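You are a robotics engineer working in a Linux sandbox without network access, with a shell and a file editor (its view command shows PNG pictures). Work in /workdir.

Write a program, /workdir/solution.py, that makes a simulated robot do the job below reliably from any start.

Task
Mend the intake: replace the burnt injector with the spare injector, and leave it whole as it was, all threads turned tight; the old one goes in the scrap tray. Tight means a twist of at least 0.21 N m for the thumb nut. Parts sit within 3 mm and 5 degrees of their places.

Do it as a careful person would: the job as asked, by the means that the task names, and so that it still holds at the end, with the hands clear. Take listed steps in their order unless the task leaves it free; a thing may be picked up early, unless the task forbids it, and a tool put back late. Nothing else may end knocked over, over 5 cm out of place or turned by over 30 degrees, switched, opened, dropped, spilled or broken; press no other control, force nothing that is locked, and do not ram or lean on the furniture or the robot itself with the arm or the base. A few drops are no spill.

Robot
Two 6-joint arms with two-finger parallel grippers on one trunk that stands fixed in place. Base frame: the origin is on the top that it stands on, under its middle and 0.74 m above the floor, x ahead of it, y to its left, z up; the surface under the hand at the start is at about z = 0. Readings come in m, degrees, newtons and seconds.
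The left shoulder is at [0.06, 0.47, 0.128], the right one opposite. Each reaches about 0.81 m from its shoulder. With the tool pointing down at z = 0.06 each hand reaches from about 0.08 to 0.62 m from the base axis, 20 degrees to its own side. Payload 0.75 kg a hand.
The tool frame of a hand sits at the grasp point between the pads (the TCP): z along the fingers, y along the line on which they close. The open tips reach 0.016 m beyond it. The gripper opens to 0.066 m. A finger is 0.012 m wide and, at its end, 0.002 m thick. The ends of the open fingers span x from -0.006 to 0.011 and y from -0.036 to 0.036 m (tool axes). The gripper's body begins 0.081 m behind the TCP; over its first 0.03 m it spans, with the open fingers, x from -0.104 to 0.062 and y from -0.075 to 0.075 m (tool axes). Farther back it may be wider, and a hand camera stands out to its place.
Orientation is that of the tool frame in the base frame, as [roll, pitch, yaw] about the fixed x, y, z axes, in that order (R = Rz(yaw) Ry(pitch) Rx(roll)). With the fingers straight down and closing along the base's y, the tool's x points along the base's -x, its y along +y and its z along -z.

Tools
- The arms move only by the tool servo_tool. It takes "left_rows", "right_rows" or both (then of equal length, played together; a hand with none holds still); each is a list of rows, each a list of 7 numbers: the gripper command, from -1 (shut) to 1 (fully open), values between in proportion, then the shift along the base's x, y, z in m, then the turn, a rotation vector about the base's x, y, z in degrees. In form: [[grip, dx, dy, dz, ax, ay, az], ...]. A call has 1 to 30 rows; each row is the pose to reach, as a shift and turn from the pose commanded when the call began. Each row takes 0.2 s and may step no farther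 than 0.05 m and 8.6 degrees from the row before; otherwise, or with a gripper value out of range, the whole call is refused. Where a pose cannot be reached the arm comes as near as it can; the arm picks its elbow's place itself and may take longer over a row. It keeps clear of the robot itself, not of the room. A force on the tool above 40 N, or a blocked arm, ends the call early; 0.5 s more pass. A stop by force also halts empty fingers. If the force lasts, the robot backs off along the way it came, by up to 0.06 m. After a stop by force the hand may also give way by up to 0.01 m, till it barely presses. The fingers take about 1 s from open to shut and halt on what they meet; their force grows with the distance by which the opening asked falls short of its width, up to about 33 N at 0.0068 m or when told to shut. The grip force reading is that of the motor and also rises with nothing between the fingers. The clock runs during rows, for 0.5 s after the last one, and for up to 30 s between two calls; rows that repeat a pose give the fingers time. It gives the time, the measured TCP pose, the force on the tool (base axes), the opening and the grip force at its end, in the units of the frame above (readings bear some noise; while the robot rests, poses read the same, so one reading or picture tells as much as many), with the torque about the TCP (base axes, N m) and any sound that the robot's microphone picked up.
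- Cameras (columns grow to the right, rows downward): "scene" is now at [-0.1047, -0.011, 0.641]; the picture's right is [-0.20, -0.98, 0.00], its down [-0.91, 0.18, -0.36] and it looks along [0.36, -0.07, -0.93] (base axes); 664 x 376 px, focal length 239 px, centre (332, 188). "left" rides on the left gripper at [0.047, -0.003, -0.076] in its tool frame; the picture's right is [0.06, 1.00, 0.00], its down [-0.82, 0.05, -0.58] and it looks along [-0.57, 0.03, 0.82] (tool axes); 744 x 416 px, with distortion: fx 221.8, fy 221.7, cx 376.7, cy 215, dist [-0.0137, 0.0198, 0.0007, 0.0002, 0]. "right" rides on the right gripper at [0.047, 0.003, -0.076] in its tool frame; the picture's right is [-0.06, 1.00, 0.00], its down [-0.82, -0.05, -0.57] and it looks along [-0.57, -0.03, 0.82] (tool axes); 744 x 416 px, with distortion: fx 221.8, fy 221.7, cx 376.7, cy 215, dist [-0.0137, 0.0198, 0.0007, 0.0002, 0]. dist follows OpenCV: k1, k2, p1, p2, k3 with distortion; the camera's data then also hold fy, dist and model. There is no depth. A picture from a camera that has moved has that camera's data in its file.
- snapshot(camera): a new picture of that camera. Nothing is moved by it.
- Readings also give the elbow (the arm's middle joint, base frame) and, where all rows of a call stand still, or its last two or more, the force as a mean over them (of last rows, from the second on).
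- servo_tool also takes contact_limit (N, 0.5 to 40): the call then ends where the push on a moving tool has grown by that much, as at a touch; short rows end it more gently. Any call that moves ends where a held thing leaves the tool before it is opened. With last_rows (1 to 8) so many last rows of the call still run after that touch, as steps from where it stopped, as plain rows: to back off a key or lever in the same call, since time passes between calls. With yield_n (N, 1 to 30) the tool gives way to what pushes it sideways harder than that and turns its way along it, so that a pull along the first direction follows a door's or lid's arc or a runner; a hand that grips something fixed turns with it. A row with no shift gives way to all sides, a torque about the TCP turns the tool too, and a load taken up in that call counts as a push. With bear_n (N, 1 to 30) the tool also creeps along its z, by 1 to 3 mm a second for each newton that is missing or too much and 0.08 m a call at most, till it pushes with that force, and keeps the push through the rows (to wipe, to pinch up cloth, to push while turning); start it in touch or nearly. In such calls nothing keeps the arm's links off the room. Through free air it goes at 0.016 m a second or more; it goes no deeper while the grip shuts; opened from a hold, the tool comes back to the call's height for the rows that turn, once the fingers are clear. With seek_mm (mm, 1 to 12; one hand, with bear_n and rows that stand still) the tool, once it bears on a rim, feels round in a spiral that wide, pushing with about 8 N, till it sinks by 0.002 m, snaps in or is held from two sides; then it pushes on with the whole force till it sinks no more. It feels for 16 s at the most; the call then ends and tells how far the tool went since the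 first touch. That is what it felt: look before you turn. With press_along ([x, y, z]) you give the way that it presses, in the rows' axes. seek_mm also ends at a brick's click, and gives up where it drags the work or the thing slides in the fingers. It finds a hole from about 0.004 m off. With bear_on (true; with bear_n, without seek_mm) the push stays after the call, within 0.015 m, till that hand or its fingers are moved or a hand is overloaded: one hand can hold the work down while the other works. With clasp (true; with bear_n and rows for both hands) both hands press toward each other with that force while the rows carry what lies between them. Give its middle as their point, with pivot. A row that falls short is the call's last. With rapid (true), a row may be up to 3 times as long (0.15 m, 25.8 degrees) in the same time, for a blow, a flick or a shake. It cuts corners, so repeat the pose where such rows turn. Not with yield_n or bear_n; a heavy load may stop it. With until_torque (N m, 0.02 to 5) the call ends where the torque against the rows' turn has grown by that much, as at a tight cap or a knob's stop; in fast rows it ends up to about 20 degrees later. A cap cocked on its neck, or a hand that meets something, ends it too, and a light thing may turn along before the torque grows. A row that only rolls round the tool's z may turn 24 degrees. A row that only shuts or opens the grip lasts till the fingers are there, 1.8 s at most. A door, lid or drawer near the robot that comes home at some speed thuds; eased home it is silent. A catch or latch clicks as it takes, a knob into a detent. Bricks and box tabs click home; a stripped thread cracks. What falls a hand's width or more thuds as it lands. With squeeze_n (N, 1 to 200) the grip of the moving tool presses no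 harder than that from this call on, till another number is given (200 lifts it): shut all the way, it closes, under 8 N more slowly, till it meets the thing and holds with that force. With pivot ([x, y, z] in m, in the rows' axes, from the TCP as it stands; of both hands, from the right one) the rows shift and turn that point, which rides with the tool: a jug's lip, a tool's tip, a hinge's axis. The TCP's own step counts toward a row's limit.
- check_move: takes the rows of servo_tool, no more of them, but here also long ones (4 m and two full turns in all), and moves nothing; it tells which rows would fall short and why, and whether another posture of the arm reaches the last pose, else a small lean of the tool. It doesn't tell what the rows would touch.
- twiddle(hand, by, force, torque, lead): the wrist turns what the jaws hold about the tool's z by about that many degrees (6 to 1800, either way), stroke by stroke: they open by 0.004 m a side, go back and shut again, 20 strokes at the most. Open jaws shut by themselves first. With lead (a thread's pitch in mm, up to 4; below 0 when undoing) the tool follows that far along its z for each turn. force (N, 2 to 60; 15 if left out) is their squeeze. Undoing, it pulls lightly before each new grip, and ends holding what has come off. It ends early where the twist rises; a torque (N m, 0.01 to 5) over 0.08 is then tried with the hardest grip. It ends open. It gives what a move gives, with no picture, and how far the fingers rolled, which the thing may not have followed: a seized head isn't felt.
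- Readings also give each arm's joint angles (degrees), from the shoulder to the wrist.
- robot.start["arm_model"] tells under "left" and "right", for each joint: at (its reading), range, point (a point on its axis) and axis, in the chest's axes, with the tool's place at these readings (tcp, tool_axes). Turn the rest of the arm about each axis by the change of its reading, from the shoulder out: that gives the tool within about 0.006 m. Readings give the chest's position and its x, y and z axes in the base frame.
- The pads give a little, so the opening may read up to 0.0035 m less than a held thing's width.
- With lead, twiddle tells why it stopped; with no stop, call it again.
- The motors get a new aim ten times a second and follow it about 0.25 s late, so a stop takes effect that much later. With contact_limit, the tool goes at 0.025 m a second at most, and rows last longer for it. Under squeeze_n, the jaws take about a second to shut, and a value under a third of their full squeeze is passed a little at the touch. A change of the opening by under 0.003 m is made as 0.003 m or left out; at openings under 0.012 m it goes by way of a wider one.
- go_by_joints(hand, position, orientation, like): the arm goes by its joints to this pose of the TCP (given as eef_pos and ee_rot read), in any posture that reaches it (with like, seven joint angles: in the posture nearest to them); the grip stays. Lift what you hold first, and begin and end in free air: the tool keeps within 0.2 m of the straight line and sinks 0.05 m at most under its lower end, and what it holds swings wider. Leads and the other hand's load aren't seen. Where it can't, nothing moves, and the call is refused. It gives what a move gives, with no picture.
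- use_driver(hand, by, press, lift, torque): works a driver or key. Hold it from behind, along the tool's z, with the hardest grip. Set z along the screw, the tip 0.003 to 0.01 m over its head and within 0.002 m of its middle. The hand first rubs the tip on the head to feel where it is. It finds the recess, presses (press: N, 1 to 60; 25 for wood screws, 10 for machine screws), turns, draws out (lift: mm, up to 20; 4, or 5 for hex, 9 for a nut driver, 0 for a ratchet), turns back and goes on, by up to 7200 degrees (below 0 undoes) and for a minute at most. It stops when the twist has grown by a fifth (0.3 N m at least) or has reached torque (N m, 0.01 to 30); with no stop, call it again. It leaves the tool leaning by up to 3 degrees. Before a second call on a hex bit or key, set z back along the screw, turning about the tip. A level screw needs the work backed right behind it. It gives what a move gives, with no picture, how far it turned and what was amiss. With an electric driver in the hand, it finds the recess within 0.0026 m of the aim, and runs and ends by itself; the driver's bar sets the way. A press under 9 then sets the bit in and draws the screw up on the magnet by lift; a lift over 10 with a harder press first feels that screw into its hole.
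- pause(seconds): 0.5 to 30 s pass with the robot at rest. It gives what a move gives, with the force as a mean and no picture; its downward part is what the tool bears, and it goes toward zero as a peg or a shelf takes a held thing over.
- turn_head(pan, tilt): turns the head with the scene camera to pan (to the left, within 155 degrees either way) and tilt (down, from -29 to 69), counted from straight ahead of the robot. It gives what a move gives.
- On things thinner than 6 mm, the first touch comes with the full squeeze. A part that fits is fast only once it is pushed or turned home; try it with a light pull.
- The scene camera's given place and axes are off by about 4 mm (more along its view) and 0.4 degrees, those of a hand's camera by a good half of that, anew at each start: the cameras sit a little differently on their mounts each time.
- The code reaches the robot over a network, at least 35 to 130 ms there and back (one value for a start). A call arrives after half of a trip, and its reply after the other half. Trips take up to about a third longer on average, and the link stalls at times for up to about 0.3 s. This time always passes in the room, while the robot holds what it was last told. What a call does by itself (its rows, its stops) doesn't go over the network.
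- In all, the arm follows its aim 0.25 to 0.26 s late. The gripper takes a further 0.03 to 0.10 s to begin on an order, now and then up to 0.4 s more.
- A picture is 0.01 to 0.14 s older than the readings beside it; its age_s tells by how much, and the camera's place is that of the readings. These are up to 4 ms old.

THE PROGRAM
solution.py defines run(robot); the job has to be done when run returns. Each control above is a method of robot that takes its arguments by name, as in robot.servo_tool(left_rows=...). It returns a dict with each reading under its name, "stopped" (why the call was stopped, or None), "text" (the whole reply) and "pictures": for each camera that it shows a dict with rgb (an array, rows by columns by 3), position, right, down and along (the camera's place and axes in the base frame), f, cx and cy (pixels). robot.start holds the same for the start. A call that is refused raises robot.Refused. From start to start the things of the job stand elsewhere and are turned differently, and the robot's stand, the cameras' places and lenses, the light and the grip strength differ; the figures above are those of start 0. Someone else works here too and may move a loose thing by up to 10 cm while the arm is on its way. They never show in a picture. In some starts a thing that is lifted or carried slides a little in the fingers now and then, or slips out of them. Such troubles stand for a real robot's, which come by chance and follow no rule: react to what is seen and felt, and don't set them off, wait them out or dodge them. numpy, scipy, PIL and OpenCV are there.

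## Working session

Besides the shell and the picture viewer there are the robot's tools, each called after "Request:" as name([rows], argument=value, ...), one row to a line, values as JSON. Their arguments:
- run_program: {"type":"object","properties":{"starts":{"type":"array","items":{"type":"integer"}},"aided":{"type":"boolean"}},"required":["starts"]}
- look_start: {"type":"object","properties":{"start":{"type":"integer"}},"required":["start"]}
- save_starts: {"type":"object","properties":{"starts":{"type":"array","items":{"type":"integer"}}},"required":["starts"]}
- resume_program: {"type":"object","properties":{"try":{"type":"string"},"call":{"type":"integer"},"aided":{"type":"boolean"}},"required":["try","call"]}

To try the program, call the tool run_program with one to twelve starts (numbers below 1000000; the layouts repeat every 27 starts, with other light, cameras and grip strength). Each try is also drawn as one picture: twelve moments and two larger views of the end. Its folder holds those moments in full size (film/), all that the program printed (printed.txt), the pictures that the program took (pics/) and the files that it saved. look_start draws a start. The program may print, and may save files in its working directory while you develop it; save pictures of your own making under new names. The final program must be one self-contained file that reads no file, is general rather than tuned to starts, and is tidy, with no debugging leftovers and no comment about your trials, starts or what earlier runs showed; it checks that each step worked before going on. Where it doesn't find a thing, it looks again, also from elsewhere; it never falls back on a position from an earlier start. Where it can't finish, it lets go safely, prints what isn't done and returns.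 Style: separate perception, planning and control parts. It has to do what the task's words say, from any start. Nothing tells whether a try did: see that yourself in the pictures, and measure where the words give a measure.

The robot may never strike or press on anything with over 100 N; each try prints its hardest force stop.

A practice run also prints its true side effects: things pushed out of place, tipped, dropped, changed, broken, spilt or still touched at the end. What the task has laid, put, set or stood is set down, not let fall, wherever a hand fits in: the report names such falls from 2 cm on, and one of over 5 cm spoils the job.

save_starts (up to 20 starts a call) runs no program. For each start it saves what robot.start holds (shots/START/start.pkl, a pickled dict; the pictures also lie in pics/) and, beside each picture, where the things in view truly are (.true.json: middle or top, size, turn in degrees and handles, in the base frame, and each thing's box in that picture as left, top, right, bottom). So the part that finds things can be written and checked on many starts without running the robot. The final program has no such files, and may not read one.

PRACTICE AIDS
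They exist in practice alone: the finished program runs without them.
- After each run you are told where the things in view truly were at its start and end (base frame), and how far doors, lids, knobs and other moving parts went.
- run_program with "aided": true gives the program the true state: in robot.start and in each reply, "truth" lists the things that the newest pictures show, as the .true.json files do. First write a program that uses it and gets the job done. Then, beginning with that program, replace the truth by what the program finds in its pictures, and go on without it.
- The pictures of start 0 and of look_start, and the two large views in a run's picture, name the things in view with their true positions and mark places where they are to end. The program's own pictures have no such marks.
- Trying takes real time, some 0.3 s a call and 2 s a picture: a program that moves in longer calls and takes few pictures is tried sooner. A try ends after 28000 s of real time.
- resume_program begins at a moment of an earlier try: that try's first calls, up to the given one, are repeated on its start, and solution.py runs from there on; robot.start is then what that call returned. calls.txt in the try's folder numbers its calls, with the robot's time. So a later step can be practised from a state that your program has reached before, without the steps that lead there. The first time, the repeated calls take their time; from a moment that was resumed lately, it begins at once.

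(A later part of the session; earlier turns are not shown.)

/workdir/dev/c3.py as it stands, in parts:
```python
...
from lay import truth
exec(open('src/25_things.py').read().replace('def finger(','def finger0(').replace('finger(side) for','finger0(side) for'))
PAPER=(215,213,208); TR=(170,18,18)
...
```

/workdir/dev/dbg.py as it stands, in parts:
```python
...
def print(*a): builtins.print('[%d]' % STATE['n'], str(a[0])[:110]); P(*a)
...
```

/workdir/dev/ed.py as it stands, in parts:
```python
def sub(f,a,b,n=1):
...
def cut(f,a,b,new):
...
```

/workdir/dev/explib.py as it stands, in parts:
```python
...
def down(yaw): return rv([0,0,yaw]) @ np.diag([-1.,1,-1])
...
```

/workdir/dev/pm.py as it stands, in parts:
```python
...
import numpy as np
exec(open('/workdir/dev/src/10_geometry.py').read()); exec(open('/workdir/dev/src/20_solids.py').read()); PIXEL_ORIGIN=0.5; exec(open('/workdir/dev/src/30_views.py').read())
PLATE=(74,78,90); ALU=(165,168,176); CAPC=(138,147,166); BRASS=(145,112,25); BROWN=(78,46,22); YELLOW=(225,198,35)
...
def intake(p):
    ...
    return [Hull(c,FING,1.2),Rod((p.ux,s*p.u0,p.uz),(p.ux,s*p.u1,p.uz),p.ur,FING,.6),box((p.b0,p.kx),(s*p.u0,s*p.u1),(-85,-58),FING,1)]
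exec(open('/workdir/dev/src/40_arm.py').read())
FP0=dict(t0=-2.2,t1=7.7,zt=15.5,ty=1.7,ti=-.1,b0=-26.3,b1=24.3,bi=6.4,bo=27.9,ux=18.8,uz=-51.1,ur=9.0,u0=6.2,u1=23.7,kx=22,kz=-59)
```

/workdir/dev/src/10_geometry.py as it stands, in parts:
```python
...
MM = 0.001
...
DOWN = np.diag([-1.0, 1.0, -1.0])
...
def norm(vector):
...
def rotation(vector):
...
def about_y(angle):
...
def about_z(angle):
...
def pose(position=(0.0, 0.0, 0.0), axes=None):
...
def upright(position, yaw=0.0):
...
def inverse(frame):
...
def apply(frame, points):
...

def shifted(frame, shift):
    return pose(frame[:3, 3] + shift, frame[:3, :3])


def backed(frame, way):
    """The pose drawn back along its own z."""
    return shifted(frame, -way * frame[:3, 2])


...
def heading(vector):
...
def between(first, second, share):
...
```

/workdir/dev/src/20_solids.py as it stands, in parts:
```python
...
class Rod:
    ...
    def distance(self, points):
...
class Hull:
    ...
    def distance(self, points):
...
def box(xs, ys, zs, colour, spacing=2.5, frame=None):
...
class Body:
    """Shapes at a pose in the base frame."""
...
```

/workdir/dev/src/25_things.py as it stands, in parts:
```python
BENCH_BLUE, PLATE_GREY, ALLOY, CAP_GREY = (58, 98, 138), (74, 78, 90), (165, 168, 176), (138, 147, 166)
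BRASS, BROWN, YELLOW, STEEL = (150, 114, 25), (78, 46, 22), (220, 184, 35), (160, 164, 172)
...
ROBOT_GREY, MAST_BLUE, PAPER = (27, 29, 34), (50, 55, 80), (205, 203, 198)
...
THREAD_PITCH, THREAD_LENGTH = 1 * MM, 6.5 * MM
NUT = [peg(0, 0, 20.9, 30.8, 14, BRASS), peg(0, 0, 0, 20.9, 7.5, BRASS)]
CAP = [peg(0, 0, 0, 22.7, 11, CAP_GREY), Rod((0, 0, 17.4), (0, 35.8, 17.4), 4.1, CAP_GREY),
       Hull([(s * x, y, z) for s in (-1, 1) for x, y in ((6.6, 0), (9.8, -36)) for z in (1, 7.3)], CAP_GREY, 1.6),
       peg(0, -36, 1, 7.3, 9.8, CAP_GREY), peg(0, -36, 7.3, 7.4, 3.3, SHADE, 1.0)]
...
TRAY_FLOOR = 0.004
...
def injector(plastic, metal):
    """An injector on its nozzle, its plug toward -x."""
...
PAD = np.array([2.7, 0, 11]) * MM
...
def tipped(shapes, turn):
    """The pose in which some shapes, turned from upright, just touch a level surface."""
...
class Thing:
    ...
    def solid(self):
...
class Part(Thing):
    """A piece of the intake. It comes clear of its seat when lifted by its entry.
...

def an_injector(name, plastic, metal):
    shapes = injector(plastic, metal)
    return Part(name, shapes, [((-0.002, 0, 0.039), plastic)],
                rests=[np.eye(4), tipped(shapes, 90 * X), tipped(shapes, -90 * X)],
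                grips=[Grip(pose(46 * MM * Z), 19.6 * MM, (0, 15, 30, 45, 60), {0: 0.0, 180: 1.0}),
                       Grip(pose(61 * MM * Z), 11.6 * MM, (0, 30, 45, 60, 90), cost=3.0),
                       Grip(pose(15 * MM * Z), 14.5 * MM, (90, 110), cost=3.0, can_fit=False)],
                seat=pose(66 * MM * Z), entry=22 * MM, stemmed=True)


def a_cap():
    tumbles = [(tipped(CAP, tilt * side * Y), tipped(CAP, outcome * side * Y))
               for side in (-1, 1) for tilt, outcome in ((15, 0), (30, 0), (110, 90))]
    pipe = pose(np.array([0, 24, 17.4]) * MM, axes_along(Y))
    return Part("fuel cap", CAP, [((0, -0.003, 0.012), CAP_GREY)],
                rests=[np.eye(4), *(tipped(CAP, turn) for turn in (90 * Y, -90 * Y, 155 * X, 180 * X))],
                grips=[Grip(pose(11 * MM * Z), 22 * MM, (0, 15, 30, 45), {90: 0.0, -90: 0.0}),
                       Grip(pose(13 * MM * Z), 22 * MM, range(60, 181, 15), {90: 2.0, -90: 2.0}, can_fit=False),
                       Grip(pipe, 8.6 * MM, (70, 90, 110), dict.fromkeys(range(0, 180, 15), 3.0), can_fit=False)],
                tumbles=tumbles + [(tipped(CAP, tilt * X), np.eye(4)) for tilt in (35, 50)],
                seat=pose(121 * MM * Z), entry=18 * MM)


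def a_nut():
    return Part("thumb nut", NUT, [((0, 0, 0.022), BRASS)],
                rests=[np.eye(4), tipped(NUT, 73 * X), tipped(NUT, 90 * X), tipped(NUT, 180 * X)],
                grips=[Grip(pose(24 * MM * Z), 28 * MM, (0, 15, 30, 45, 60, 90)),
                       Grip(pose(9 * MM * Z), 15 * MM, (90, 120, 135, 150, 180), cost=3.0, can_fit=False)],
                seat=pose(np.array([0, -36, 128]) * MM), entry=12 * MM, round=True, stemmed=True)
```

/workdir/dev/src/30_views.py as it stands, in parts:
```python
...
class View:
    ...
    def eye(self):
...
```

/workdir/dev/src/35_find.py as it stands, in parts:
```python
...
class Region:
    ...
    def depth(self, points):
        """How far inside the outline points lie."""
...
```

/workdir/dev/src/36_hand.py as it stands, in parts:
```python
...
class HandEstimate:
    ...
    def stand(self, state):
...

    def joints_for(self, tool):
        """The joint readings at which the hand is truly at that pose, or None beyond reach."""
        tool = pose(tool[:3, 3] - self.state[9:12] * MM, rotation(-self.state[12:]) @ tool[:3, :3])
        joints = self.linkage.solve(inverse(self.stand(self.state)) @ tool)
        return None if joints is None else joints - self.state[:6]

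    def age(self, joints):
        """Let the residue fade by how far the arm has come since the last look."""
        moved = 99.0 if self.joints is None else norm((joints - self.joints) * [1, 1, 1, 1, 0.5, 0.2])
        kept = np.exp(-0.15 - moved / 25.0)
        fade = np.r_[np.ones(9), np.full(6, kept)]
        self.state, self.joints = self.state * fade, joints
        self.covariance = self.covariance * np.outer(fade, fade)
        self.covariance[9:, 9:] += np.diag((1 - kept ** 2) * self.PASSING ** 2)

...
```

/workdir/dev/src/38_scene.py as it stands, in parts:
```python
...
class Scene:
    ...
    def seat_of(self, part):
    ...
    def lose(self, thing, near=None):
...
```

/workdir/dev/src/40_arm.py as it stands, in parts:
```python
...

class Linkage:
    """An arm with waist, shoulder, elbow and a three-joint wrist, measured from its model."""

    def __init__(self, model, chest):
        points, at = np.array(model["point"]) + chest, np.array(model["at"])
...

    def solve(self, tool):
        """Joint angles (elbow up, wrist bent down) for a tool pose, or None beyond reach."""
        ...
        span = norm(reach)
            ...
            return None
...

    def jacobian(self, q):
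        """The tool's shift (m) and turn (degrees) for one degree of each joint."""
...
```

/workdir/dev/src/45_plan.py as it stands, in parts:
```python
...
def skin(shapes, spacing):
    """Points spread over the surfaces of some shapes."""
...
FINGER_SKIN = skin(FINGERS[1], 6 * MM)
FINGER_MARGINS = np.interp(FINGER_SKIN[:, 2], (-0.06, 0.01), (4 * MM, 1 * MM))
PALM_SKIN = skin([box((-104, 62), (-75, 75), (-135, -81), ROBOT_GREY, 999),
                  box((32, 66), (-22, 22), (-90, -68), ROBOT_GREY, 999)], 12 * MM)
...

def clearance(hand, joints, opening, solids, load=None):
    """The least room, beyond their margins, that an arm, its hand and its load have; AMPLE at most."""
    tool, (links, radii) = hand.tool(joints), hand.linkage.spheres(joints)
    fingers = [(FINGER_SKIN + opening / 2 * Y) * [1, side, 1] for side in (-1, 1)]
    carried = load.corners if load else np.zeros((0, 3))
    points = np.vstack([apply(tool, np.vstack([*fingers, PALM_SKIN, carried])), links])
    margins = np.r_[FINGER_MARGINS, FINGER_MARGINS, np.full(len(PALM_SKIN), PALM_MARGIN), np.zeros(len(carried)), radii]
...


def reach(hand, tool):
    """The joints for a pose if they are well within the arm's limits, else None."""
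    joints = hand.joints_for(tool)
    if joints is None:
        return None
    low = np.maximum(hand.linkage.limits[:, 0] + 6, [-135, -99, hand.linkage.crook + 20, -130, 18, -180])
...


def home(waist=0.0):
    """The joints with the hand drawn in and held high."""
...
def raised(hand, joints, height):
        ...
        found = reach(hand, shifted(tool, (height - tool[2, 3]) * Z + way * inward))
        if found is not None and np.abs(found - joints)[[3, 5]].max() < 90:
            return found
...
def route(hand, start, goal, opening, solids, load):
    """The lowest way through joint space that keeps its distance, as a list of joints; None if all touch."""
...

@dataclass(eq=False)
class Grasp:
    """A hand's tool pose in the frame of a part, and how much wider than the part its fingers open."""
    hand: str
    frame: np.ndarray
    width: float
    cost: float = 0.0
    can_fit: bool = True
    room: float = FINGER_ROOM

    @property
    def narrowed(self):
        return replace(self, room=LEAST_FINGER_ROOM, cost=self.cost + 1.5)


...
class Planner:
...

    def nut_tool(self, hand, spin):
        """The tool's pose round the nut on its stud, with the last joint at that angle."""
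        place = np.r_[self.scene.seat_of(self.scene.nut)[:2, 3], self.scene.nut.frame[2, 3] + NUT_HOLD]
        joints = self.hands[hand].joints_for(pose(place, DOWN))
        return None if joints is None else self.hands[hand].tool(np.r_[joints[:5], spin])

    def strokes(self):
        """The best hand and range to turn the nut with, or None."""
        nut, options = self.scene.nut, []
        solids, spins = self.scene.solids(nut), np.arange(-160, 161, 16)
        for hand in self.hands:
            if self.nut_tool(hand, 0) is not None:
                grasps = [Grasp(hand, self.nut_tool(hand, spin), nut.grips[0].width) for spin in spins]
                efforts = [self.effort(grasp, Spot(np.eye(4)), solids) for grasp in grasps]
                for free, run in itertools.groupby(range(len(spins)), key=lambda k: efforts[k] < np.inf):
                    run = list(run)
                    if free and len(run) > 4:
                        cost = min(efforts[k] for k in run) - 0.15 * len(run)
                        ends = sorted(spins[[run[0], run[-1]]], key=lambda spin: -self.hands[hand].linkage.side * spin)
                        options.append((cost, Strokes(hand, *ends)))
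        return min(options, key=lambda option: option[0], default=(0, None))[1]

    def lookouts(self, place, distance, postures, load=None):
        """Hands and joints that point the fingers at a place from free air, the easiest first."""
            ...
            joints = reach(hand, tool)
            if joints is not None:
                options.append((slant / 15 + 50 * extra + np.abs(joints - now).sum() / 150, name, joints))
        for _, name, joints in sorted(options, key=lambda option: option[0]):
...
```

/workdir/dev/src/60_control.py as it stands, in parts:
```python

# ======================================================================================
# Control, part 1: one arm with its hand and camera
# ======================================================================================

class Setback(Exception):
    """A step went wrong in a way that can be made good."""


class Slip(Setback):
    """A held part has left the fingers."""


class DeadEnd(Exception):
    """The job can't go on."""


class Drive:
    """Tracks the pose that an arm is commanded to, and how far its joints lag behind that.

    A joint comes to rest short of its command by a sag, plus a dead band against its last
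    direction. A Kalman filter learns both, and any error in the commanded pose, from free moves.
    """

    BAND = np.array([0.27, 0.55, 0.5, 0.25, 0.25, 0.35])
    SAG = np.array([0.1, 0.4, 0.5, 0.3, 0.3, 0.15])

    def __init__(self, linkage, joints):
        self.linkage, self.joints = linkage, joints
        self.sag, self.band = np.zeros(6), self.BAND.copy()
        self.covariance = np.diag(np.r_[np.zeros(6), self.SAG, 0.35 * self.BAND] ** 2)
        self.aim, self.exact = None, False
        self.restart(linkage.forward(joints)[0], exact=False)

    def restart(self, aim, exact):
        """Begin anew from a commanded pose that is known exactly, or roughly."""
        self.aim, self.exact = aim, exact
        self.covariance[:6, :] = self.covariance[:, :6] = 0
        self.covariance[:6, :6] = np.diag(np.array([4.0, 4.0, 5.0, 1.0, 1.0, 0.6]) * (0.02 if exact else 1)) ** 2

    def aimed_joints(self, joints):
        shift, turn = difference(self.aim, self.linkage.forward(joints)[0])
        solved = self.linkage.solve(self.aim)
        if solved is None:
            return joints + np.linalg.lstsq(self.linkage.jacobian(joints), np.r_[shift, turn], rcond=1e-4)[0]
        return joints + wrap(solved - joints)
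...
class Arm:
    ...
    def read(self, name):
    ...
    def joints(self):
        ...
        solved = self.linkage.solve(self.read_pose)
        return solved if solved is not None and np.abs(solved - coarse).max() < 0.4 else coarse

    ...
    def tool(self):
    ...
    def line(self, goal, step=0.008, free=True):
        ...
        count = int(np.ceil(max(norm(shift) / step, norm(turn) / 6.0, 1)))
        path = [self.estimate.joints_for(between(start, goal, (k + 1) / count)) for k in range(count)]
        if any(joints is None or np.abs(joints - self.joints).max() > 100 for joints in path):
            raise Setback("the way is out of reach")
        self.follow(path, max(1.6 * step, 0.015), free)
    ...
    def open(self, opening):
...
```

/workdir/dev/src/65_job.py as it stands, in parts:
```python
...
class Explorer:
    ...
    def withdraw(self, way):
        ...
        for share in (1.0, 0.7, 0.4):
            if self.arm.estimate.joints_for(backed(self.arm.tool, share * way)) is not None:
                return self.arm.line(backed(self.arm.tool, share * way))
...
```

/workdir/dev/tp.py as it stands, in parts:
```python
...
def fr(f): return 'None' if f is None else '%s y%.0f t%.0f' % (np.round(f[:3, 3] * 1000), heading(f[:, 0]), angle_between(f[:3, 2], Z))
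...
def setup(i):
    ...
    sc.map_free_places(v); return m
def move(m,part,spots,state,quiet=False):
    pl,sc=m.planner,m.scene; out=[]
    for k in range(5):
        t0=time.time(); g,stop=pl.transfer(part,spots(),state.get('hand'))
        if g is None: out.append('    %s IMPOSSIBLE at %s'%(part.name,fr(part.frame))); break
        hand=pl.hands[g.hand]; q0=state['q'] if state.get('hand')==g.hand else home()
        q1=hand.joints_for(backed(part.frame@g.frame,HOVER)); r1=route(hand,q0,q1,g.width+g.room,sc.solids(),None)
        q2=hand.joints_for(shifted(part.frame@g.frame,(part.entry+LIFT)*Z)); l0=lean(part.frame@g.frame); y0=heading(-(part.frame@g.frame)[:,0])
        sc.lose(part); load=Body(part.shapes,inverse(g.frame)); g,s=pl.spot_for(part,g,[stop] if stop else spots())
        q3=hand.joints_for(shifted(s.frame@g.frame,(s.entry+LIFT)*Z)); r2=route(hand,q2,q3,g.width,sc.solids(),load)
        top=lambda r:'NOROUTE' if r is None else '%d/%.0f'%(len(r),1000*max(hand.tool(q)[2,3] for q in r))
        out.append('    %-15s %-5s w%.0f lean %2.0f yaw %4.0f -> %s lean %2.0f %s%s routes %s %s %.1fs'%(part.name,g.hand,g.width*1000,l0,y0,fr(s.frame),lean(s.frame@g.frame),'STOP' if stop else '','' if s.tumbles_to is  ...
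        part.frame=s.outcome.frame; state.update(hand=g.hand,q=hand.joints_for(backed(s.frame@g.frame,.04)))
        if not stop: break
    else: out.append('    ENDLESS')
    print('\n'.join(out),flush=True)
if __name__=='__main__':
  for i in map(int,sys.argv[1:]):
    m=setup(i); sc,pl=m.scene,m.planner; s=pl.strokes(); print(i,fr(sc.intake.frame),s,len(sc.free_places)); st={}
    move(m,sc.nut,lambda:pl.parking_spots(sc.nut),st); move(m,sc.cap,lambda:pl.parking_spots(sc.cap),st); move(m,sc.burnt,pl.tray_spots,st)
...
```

```bash
cd /workdir/dev; python3 - <<'EOF'
from ed import *
# ---- geometry: poses may come in stacks
sub('10_geometry.py','''def shifted(frame, shift):
    return pose(frame[:3, 3] + shift, frame[:3, :3])


def backed(frame, way):
    """The pose drawn back along its own z."""
    return shifted(frame, -way * frame[:3, 2])
''','''def shifted(frames, shift):
    result = frames.copy()
    result[..., :3, 3] += shift
    return result


def backed(frames, way):
    """Poses drawn back along their own z."""
    return shifted(frames, -way * frames[..., :3, 2])


def lean(tools):
    """How far tools are from pointing down."""
    return np.degrees(np.arccos(np.clip(-tools[..., 2, 2], -1, 1)))


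def yaws(step):
    return [upright((0, 0, 0), yaw) for yaw in range(0, 360, step)]
''')
# ---- kinematics with nan beyond reach
cut('40_arm.py','    def solve(self, tool):','    def jacobian','''    def solve(self, tools):
        """Joint angles (elbow up, wrist bent down) for tool poses; nan beyond reach."""
        x, y, z = np.moveaxis(tools[..., :3, 3] - self.hand * tools[..., :3, 2] - self.shoulder, -1, 0)
        cosine = (x * x + y * y + z * z - self.upper ** 2 - self.fore ** 2) / (2 * self.upper * self.fore)
        bend = np.arccos(np.where(np.abs(cosine) < 1, cosine, np.nan))
        raised = np.arctan2(self.fore * np.sin(bend), self.upper + self.fore * np.cos(bend))
        waist, upper = np.arctan2(y, x), np.arctan2(np.hypot(x, y), z) - raised
        cw, sw, cf, sf = np.cos(waist), np.sin(waist), np.cos(upper + bend), np.sin(upper + bend)
        forearm = np.array([[cf * cw, cf * sw, -sf], [-sw, cw, 0 * cw], [sf * cw, sf * sw, cf]])
        rest = np.einsum("ij...,...jk->ik...", forearm, tools[..., :3, :3])
        roll, spin = np.arctan2(rest[1, 2], rest[0, 2]), np.arctan2(rest[2, 1], -rest[2, 0])
        angles = np.degrees(np.stack([waist, upper, bend, roll, np.arccos(np.clip(rest[2, 2], -1, 1)), spin], -1))
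        return angles * [self.side, 1, 1, self.side, 1, self.side] + [0, -self.crook, self.crook, 0, 0, 0]

''')
sub('40_arm.py','''class Linkage:''','''def in_reach(joints):
    return not np.isnan(joints).any()


class Linkage:''')
cut('36_hand.py','    def joints_for(self, tool):','    def age(','''    def joints_for(self, tools):
        """The joint readings at which the hand is truly at some poses; nan beyond reach."""
        tools = shifted(tools, -self.state[9:12] * MM)
        tools[..., :3, :3] = rotation(-self.state[12:]) @ tools[..., :3, :3]
        return self.linkage.solve(inverse(self.stand(self.state)) @ tools) - self.state[:6]

''')
sub('60_control.py','        if solved is None:\n            return joints + np','        if not in_reach(solved):\n            return joints + np')
sub('60_control.py','return solved if solved is not None and np.abs','return solved if np.abs')
sub('60_control.py','''        path = [self.estimate.joints_for(between(start, goal, (k + 1) / count)) for k in range(count)]
        if any(joints is None or np.abs(joints - self.joints).max() > 100 for joints in path):
''','''        path = self.estimate.joints_for(np.array([between(start, goal, (k + 1) / count) for k in range(count)]))
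        if not in_reach(path) or np.abs(path - self.joints).max() > 100:
''')
sub('65_job.py','''        if joints is None:
            raise Setback("the place is out''','''        if not in_reach(joints):
            raise Setback("the place is out''')
sub('65_job.py','if self.arm.estimate.joints_for(backed(self.arm.tool, share * way)) is not None:','if in_reach(self.arm.estimate.joints_for(backed(self.arm.tool, share * way))):')

# ---- parts
cut('25_things.py','@dataclass\nclass Grip:','@dataclass(eq=False)\nclass Part','''@dataclass
class Grip:
    """A section for the pads, its axis along z; spins maps the ways round it to their costs."""
    frame: np.ndarray
    width: float
    spins: dict
    can_fit: bool = False


def all_round(step, cost):
    return dict.fromkeys(range(0, 360, step), cost)


''')
cut('25_things.py','def an_injector(',None,'''def an_injector(name, plastic, metal):
    shapes = injector(plastic, metal)
    body = Grip(pose(46 * MM * Z), 19.6 * MM, {**all_round(30, 2.0), 0: 0.0, 180: 1.0}, can_fit=True)
    inlet = Grip(pose(61 * MM * Z), 11.6 * MM, all_round(30, 3.0), can_fit=True)
    nozzle = Grip(pose(14 * MM * Z), 14.5 * MM, all_round(30, 3.0))
    return Part(name, shapes, [((-0.002, 0, 0.039), plastic)],
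                rests=[np.eye(4), tipped(shapes, 90 * X), tipped(shapes, -90 * X)],
                grips=[body, inlet, nozzle], seat=pose(66 * MM * Z), entry=22 * MM, stemmed=True)


def a_cap():
    cup = Grip(pose(11 * MM * Z), 22 * MM, {**all_round(15, 2.0), 90: 0.0, 270: 0.0}, can_fit=True)
    pipe = Grip(pose(np.array([0, 25, 17.4]) * MM, about_z(90) @ about_y(90)), 8.6 * MM, all_round(15, 3.0))
    tab = Grip(pose(np.array([0, -27, 4.2]) * MM, about_z(90) @ about_y(90)), 6.3 * MM, {90: 4.0, 270: 4.0})
    falls = [(tilt * way, outcome * way) for way in (Y, -Y) for tilt, outcome in ((15, 0), (30, 0), (110, 90))]
    return Part("fuel cap", CAP, [((0, -0.003, 0.012), CAP_GREY)],
                rests=[np.eye(4), *(tipped(CAP, turn) for turn in (90 * Y, -90 * Y, 155 * X, 180 * X))],
                tumbles=[(tipped(CAP, start), tipped(CAP, end)) for start, end in [*falls, (45 * X, 0 * X)]],
                grips=[cup, pipe, tab], seat=pose(121 * MM * Z), entry=18 * MM)


def a_nut():
    head = Grip(pose(24 * MM * Z), 28 * MM, {**all_round(30, 1.0), 90: 0.0, 270: 0.0}, can_fit=True)
    stem = Grip(pose(9 * MM * Z), 15 * MM, all_round(30, 3.0))
    return Part("thumb nut", NUT, [((0, 0, 0.022), BRASS)],
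                rests=[np.eye(4), tipped(NUT, 73 * X), tipped(NUT, 180 * X)],
                tumbles=[(tipped(NUT, tilt * X), tipped(NUT, 73 * X)) for tilt in (90, 105)],
                grips=[head, stem], seat=pose(np.array([0, -36, 128]) * MM), entry=12 * MM, round=True, stemmed=True)
''')

# ---- planner
cut('45_plan.py','def reach(hand, tool):','def home(','''def reach(hand, tools):
    """The joints for some poses; nan where they aren't well within the arm's limits."""
    joints = hand.joints_for(tools)
    low = np.maximum(hand.linkage.limits[:, 0] + 6, [-135, -99, hand.linkage.crook + 20, -130, 18, -180])
    high = np.minimum(hand.linkage.limits[:, 1] - 6, [135, 99, 151, 130, 180, 180])
    return np.where(np.all((low < joints) & (joints < high), axis=-1, keepdims=True), joints, np.nan)


''')
sub('45_plan.py','if found is not None and np.abs(found - joints)','if np.abs(found - joints)')
cut('45_plan.py','''# ======================================================================================
# Planning, part 3''','    def nut_tool(','''# ======================================================================================
# Planning, part 3: what it costs to take or leave a part
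# ======================================================================================

HOVER = 0.055
LIFT = 0.02
FINGER_ROOM, LEAST_FINGER_ROOM = 0.013, 0.007
MOST_LEAN = 65.0


@dataclass(eq=False)
class Grasp:
    """A hand's tool pose in the frame of a part, and the width between its pads."""
    hand: str
    frame: np.ndarray
    width: float
    cost: float = 0.0
    can_fit: bool = True


@dataclass(eq=False)
class Spot:
    """A pose to take a part from or let it go in, on a thing or on the bench; it goes in from so far above."""
    local: np.ndarray
    on: Thing = None
    entry: float = 0.0
    cost: float = 0.0
    is_seat: bool = False
    tumbles_to: np.ndarray = None

    @property
    def frame(self):
        return self.local if self.on is None else self.on.frame @ self.local

    @property
    def outcome(self):
        return Spot(self.frame if self.tumbles_to is None else self.tumbles_to)


@dataclass
class Contact:
    """A grasp at a spot, and how wide the fingers open there."""
    grasp: Grasp
    spot: Spot
    opening: float


def pinches(part, hands):
    """All ways to pinch a part in which the fingers touch it nowhere but at their pads."""
    body, found = Body(part.shapes, np.eye(4)), []
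    for grip in part.grips:
        shut, parted = (finger_points(grip.width + room) for room in (0, LEAST_FINGER_ROOM))
        for (spin, cost), tilt in itertools.product(grip.spins.items(), range(-180, 180, 15)):
            frame = grip.frame @ pose(axes=about_z(spin) @ about_y(tilt) @ DOWN) @ pose(-PAD)
            if body.distance(apply(frame, shut)).min() > -0.7 * MM < body.distance(apply(frame, parted)).min() - 2.5 * MM:
                found += [Grasp(hand, frame, grip.width, cost, grip.can_fit) for hand in hands]
    return found


class Efforts:
    """A table of what it costs to use each of some grasps at each of some spots.

    It is filled in from the arms' postures; the room round the hand is checked entry by entry, on demand.
    """

    def __init__(self, hands, grasps, spots, solids, failures):
        self.hands, self.grasps, self.spots, self.solids = hands, grasps, spots, solids
        self.costs, self.openings = np.full((len(grasps), len(spots)), np.inf, np.float32), {}
        self.grasp_frames = np.array([grasp.frame for grasp in grasps])
        self.spot_frames = np.reshape([spot.frame for spot in spots], (-1, 4, 4))
        self.rises = np.array([spot.entry + LIFT for spot in spots])
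        seats, spot_costs = np.array([spot.is_seat for spot in spots], bool), np.array([spot.cost for spot in spots])
        possible = self.grasp_frames[:, :3, 2] @ self.spot_frames[:, 2, :3].T < -np.cos(np.radians(MOST_LEAN))
        possible &= np.logical_or.outer([grasp.can_fit for grasp in grasps], ~seats)
        for name in hands:
            g, s = np.nonzero(possible & np.array([[grasp.hand == name] for grasp in grasps]))
            tools = self.spot_frames[s] @ self.grasp_frames[g]
            clear = (tools[:, 2] @ np.c_[PALM_CORNERS, np.ones(len(PALM_CORNERS))].T).min(1) > PALM_MARGIN
            g, s, tools = g[clear], s[clear], tools[clear]
            costs = spot_costs[s] + lean(tools) / 12 * (1 + seats[s]) + self.strain(self.postures(name, g, s))
            for failed in failures[name]:
                alike = np.sum(tools[:, :3, :3] * failed[:3, :3], axis=(1, 2)) > 1 + 2 * np.cos(np.radians(20))
                costs += 4.0 * (alike & (np.linalg.norm(tools[:, :3, 3] - failed[:3, 3], axis=1) < 0.02))
            self.costs[g, s] = np.where(np.isnan(costs), np.inf, costs)

    def postures(self, hand, g, s):
        """The joints at the spot, on the way there, and with the part lifted."""
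        tools = self.spot_frames[s] @ self.grasp_frames[g]
        lifted = shifted(tools, np.multiply.outer(self.rises[s], Z))
        return reach(self.hands[hand], np.array([tools, backed(tools, HOVER / 2), backed(tools, HOVER), lifted]))

    @staticmethod
    def strain(postures):
        """A cost that grows toward the arm's limits; nan where it can't pass smoothly through the postures."""
        _, _, elbow, roll, pitch, spin = postures[0].T
        excess = [(80 - elbow) / 25, (elbow - 142) / 6, np.abs(roll) / 60, (38 - pitch) / 8, (np.abs(spin) - 130) / 25]
        return np.where(np.abs(postures - postures[0]).max(axis=(0, 2)) < 45, np.maximum(excess, 0).sum(0), np.nan)

    def check(self, g, s):
        """Add the cost of tight room to an entry; True if that was known already or adds nothing."""
        if (g, s) in self.openings:
            return True
        grasp, extra = self.grasps[g], np.inf
        postures = self.postures(grasp.hand, g, s)
        for finger_room, cost in ((FINGER_ROOM, 0.0), (LEAST_FINGER_ROOM, 1.5)):
            self.openings[g, s] = opening = grasp.width + finger_room
            rooms = (clearance(self.hands[grasp.hand], joints, opening, self.solids) for joints in postures)
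            rooms = list(itertools.takewhile(lambda room: room >= 0, rooms))
            if len(rooms) == len(postures):
                extra = cost + max(0.0, 1 - min(rooms) / (4 * MM))
                break
        self.costs[g, s] += extra
        return extra == 0

    def contact(self, g, s):
        return Contact(self.grasps[g], self.spots[s], self.openings[g, s])


def cheapest_chain(in_hand, leaves, releases, retakes):
    """The cheapest way to a goal, given what it costs to have each grasp in hand and to take it anew at a stop.

    Returns its cost, and the entries of the tables that it uses, as (table, grasp, spot).
    """
    renewal = np.array([grasp.cost for grasp in leaves.grasps], np.float32)[:, None]
    remaining = [leaves.costs.min(1)]
    for _ in range(3 if releases.spots else 0):
        onward = (retakes.costs + (renewal + remaining[-1][:, None])).min(0)
        remaining.append((releases.costs + onward).min(1))
    totals = in_hand + np.array(remaining)
    (stops, g), chain = np.unravel_index(totals.argmin(), totals.shape), []
    for later in remaining[:stops][::-1]:
        onward = retakes.costs + (renewal + later[:, None])
        s = np.argmin(releases.costs[g] + onward.min(0))
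        chain.append((releases, g, s))
        g = onward[:, s].argmin()
        chain.append((retakes, g, s))
    return totals.min(), [*chain, (leaves, g, leaves.costs[g].argmin())]


# ======================================================================================
# Planning, part 4: which hand takes a part how, and where it goes
# ======================================================================================

NUT_HOLD = 0.034


@dataclass
class Strokes:
    """The hand that turns the nut, and how far its last joint is free to turn either way."""
    hand: str
    tight_end: float
    loose_end: float


class Planner:
    """Chooses hands, grasps, spots and viewpoints for the scene as it is believed to be."""

    AWKWARD = 6.0
    PATIENCE = 4000

    def __init__(self, scene, hands):
        self.scene, self.hands = scene, hands
        self.grasps = {part: pinches(part, hands) for part in scene.parts}
        self.failures = {hand: [] for hand in hands}

    def avoid(self, hand, tool):
        """Prefer other ways from now on to a pose at which a hand has failed."""
        self.failures[hand].append(tool)

    def seat_spots(self, part):
        rise = THREAD_LENGTH if part is self.scene.nut else 0.0
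        return [Spot(shifted(part.seat, rise * Z) @ yaw, self.scene.intake, part.entry - rise, is_seat=True)
                for yaw in yaws(30 if part.round else 360)]

    def tray_spots(self):
        return [Spot(pose((x, 0, TRAY_FLOOR)) @ yaw, self.scene.tray, cost=20 * abs(x))
                for x in (0, -0.025, 0.025) for yaw in yaws(30)]

    def open_places(self, part, spacing):
        """Places on the bench with their costs, the best first: near the intake, and well away from tall things."""
        scene, chosen = self.scene, []
        places, solids = np.reshape(scene.free_places, (-1, 3)), scene.solids(part)
        room, headroom = (np.min([body.distance(places + height * Z) for body in solids], axis=0)
                          for height in (0.01, 0.14))
        costs = 1.5 + 4 * np.linalg.norm(places - scene.intake.frame[:3, 3], axis=1)
        costs += 20 * np.maximum(0.09 - room, 0) + 10 * np.maximum(0.17 - headroom, 0)
        costs += 20 * np.maximum(0.16 - scene.bench.depth(places), 0)
        if scene.leaflet.frame is not None:
            ways = np.linspace(scene.intake.frame[:3, 3], places, 12).reshape(-1, 3) + 0.1 * Z
            costs += 40 * np.maximum(0.08 - scene.leaflet.solid.distance(ways), 0).reshape(12, -1).mean(0)
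        for k in np.argsort(costs):
            if room[k] > 0.05 and all(norm(places[k] - place) > spacing for place, _ in chosen):
                chosen.append((places[k], costs[k]))
        return chosen

    def parking_spots(self, part):
        return [Spot(pose(place) @ yaw, cost=cost) for place, cost in self.open_places(part, 0.05) for yaw in yaws(45)]

    def stops(self, part):
        """Spots to let a part go at, any way up, to take it anew."""
        spots = []
        for (place, cost), yaw in itertools.product(self.open_places(part, 0.11)[:10], yaws(45)):
            there = pose(place) @ yaw
            spots += [Spot(there @ rest, cost=cost + (rest[2, 2] < 0.9)) for rest in part.rests]
            spots += [Spot(there @ start, cost=cost + 4, tumbles_to=there @ end) for start, end in part.tumbles]
        return spots

    def search(self, part, grasps, goals, first_contact):
        """The contacts of the best way to one of some goals, with stops where that is better; empty if none."""
        def table(spots):
            return Efforts(self.hands, grasps, spots, self.scene.solids(part), self.failures)

        leaves, best = table(goals), (np.inf, [])
        takes, extras = first_contact(table)
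        for with_stops in (False, True):
            stops = self.stops(part) if with_stops else []
            releases, retakes = table(stops), table([stop.outcome for stop in stops])
            for _ in range(self.PATIENCE):
                cost, chain = cheapest_chain(extras + (takes.costs.min(1) if takes else 0), leaves, releases, retakes)
                if cost >= best[0]:
                    break
                if takes:
                    chain.insert(0, (takes, chain[0][1], takes.costs[chain[0][1]].argmin()))
                if all(efforts.check(g, s) for efforts, g, s in chain):
                    best = cost, [efforts.contact(g, s) for efforts, g, s in chain]
            if best[0] < self.AWKWARD + min(goal.cost for goal in goals):
                break
        return best[1]

    def take(self, part, goals, at_work):
        """How to take a part on its way to one of some goals, or None."""
        grasps = self.grasps[part]
        levelled = part.frame @ upright((0, 0, 0), heading(part.frame[2]) + 90)
        poses = [levelled @ yaw for yaw in yaws(30)] if part.round else [part.frame]
        extras = np.array([grasp.cost + 0.5 * (grasp.hand != at_work) for grasp in grasps])
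        starts = [Spot(frame, entry=part.entry) for frame in poses]
        return next(iter(self.search(part, grasps, goals, lambda table: (table(starts), extras))), None)

    def leave(self, part, goals, held):
        """Where to let go of a held part on its way to one of some goals, or None."""
        grasps = [replace(held, cost=np.inf), *self.grasps[part]]
        extras = np.r_[0.0, np.full(len(grasps) - 1, np.inf)]
        return next(iter(self.search(part, grasps, goals, lambda table: (None, extras))), None)

''')
cut('45_plan.py','    def nut_tool(','    def lookouts(','''    def nut_tool(self, hand, spin):
        """The tool's pose round the nut on its stud, with the last joint at that angle; nan beyond reach."""
        place = np.r_[self.scene.seat_of(self.scene.nut)[:2, 3], self.scene.nut.frame[2, 3] + NUT_HOLD]
        return self.hands[hand].tool(np.r_[self.hands[hand].joints_for(pose(place, DOWN))[:5], spin])

    def strokes(self):
        """The best hand and range to turn the nut with, or None."""
        nut, options, spins = self.scene.nut, [], np.arange(-160, 161, 16)
        for name, hand in self.hands.items():
            grasps = [Grasp(name, self.nut_tool(name, spin), nut.grips[0].width) for spin in spins]
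            efforts = Efforts(self.hands, grasps, [Spot(np.eye(4))], self.scene.solids(nut), self.failures)
            for g in np.flatnonzero(efforts.costs < np.inf):
                efforts.check(g, 0)
            for free, run in itertools.groupby(range(len(spins)), key=lambda g: efforts.costs[g, 0] < np.inf):
                run = list(run)
                if free and len(run) > 4:
                    ends = sorted(spins[[run[0], run[-1]]], key=lambda spin: -hand.linkage.side * spin)
                    options.append((efforts.costs[run].min() - 0.15 * len(run), Strokes(name, *ends)))
        return min(options, key=lambda option: option[0], default=(0, None))[1]

''')
sub('45_plan.py','''            if joints is not None:
                options.append((slant''','''            if in_reach(joints):
                options.append((slant''')
cut('45_plan.py','PALM_SKIN = skin(','def clearance','''PALM = [box((-104, 62), (-75, 75), (-135, -81), ROBOT_GREY, 999), box((32, 66), (-22, 22), (-90, -68), ROBOT_GREY, 999)]
PALM_SKIN, PALM_CORNERS = skin(PALM, 12 * MM), Body(PALM, np.eye(4)).corners
PALM_MARGIN = 7 * MM


def finger_points(opening):
    return np.vstack([(FINGER_SKIN + opening / 2 * Y) * [1, side, 1] for side in (-1, 1)])


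''')
sub('45_plan.py','''    fingers = [(FINGER_SKIN + opening / 2 * Y) * [1, side, 1] for side in (-1, 1)]
''','')
sub('45_plan.py','[*fingers, PALM_SKIN, carried]','[finger_points(opening), PALM_SKIN, carried]')
s=open('tp.py').read()
i=s.index('def move'); j=s.index("if __name__")
s=s[:i]+'''def move(m,part,spots,state,quiet=False):
    pl,sc=m.planner,m.scene; out=[]
    for k in range(5):
        t0=time.time(); c=pl.take(part,spots(),state.get('hand')); t1=time.time()
        if c is None: out.append('    %s IMPOSSIBLE at %s %.1fs'%(part.name,fr(part.frame),t1-t0)); break
        g=c.grasp; part.frame=c.spot.frame
        hand=pl.hands[g.hand]; q0=state['q'] if state.get('hand')==g.hand else home()
        q1=hand.joints_for(backed(part.frame@g.frame,HOVER)); r1=route(hand,q0,q1,c.opening,sc.solids(),None)
        q2=hand.joints_for(shifted(part.frame@g.frame,(part.entry+LIFT)*Z)); l0=lean(part.frame@g.frame); y0=heading(-(part.frame@g.frame)[:,0])
        sc.lose(part); load=Body(part.shapes,inverse(g.frame)); goals=spots(); t2=time.time(); s=pl.leave(part,goals,g).spot; stop=s not in goals; t3=time.time()
        q3=hand.joints_for(shifted(s.frame@g.frame,(s.entry+LIFT)*Z)); r2=route(hand,q2,q3,g.width,sc.solids(),load)
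        top=lambda r:'NOROUTE' if r is None else '%d/%.0f'%(len(r),1000*max(hand.tool(q)[2,3] for q in r))
        out.append('    %-15s %-5s w%.0f+%.0f lean %2.0f yaw %4.0f -> %s lean %2.0f %s%s routes %s %s %.1f+%.1f+%.1fs'%(part.name,g.hand,g.width*1000,(c.opening-g.width)*1000,l0,y0,fr(s.frame),lean(s.frame@g.frame),'STOP' if stop else '','' if s.tumbles_to is None else ' TUMBLE',top(r1),top(r2),t1-t0,t3-t2,t2-t1+time.time()-t3))
        part.frame=s.outcome.frame; state.update(hand=g.hand,q=hand.joints_for(backed(s.frame@g.frame,.04)))
        if not stop: break
    else: out.append('    ENDLESS')
    print('\\n'.join(out),flush=True)
'''+s[j:]
open('tp.py','w').write(s)
EOF
export OMP_NUM_THREADS=1; cat > /tmp/a.py <<'EOF'
import sys; sys.path.insert(0,'/workdir/dev')
from tp import *
import collections
t0=time.time(); m=setup(17); sc,pl=m.scene,m.planner; print(time.time()-t0)
for p in sc.parts: print(p.name,collections.Counter(g.width for g in pl.grasps[p]))
EOF
python3 /tmp/a.py; python3 tp.py 0 14 23 5
```

```text
2.3738179206848145
thumb nut Counter({0.028: 576, 0.015: 312})
fuel cap Counter({0.0086: 728, 0.022: 308, 0.0063: 64})
burnt injector Counter({0.0145: 360, 0.0116: 304, 0.019600000000000003: 192})
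spare injector Counter({0.0145: 360, 0.0116: 304, 0.019600000000000003: 192})
0 [120.  50.   0.] y0 t0 Strokes(hand='left', tight_end=np.int64(-160), loose_end=np.int64(160)) 481
    thumb nut       left  w28+13 lean  0 yaw  150 -> [300. 400.   0.] y0 t0 lean  0  routes 3/369 3/205 1.1+0.8+0.5s
    fuel cap        left  w22+13 lean  0 yaw  -90 -> [420. 440.   0.] y0 t0 lean  0  routes 3/200 3/317 1.2+1.0+0.8s
    burnt injector  right w20+13 lean  0 yaw   -0 -> [ 122. -172.    4.] y-24 t0 lean  0  routes 3/369 3/206 0.1+0.0+0.3s
    spare injector  left  w20+13 lean  0 yaw  134 -> [120.  50.  66.] y0 t0 lean  0  routes 3/369 3/165 0.0+0.0+0.2s
    fuel cap        left  w22+13 lean  0 yaw  -90 -> [120.  50. 121.] y0 t0 lean  0  routes 3/302 3/310 0.0+0.0+0.9s
    thumb nut       left  w28+13 lean  0 yaw -120 -> [120.  14. 134.] y60 t0 lean  0  routes 3/190 3/195 0.0+0.0+0.5s
14 [120. -50.   0.] y0 t0 Strokes(hand='right', tight_end=np.int64(160), loose_end=np.int64(-160)) 468
    thumb nut       right w28+13 lean  0 yaw  180 -> [ -20. -120.    0.] y90 t0 lean  0  routes 3/369 NOROUTE 1.1+0.9+1.4s
    fuel cap        left  w22+13 lean  0 yaw  -90 -> [300. 280.   0.] y0 t0 lean  0  routes 3/369 3/217 1.4+1.2+0.7s
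    burnt injector  right w20+13 lean  0 yaw   -0 -> [  77. -259.    4.] y81 t0 lean  0  routes 3/369 3/206 0.1+0.1+0.4s
    spare injector  left  w20+13 lean  0 yaw -138 -> [120. -50.  66.] y0 t0 lean  0  routes 3/369 3/165 0.0+0.0+0.3s
    fuel cap        left  w22+13 lean  0 yaw  -90 -> [120. -50. 121.] y0 t0 lean  0  routes 3/202 3/210 0.0+0.0+0.8s
    thumb nut       right w28+13 lean  0 yaw   -0 -> [120. -86. 134.] y0 t0 lean  0  routes 5/369 3/195 0.0+0.0+1.5s
23 [120. 100.   0.] y0 t0 Strokes(hand='left', tight_end=np.int64(-160), loose_end=np.int64(160)) 469
    thumb nut       left  w28+13 lean  0 yaw  180 -> [300. 360.   0.] y0 t0 lean  0  routes 3/369 3/195 1.0+1.0+0.2s
    fuel cap        left  w22+13 lean  0 yaw  -90 -> [260. 280.   0.] y0 t0 lean  0  routes 3/198 3/181 1.0+1.0+0.2s
    burnt injector  left  w20+13 lean 15 yaw   -0 -> [  30. -151.    4.] y-85 t0 lean 15  routes 3/176 3/206 0.1+0.0+1.9s
    spare injector  left  w12+13 lean 30 yaw  137 -> [380. 440.   0.] y-45 t0 lean 60 STOP routes 3/118 3/188 0.4+0.3+0.6s
    spare injector  left  w20+13 lean  0 yaw  -45 -> [120. 100.  66.] y0 t0 lean  0  routes 3/112 3/165 0.0+0.0+0.1s
    fuel cap        left  w22+13 lean  0 yaw  -90 -> [120. 100. 121.] y0 t0 lean  0  routes 3/163 3/181 0.0+0.0+0.2s
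    thumb nut       left  w28+13 lean  0 yaw -150 -> [120.  64. 134.] y60 t0 lean  0  routes 3/183 3/195 0.0+0.0+0.1s
5 [ 380. -150.    0.] y180 t0 Strokes(hand='right', tight_end=np.int64(160), loose_end=np.int64(-160)) 260
    thumb nut       right w28+13 lean  0 yaw  -60 -> [ 460. -320.    0.] y0 t0 lean  0  routes 3/369 3/195 0.3+0.3+0.4s
    fuel cap        right w22+13 lean  0 yaw   90 -> [ 300. -440.    0.] y0 t0 lean  0  routes 3/198 3/181 0.4+0.3+0.2s
    burnt injector  left  w12+13 lean 60 yaw  -90 -> [404. 162.   4.] y131 t0 lean 60  routes 3/369 3/243 2.8+0.4+0.2s
    spare injector  right w20+13 lean  0 yaw    9 -> [ 380. -150.   66.] y180 t0 lean  0  routes 3/369 3/165 0.1+0.0+0.1s
    fuel cap        right w22+13 lean  0 yaw  -90 -> [ 380. -150.  121.] y180 t0 lean  0  routes 3/163 3/181 0.0+0.0+0.4s
    thumb nut       right w28+13 lean  0 yaw  -90 -> [ 380. -114.  134.] y-150 t0 lean  0  routes 3/183 3/195 0.0+0.0+0.5s
```

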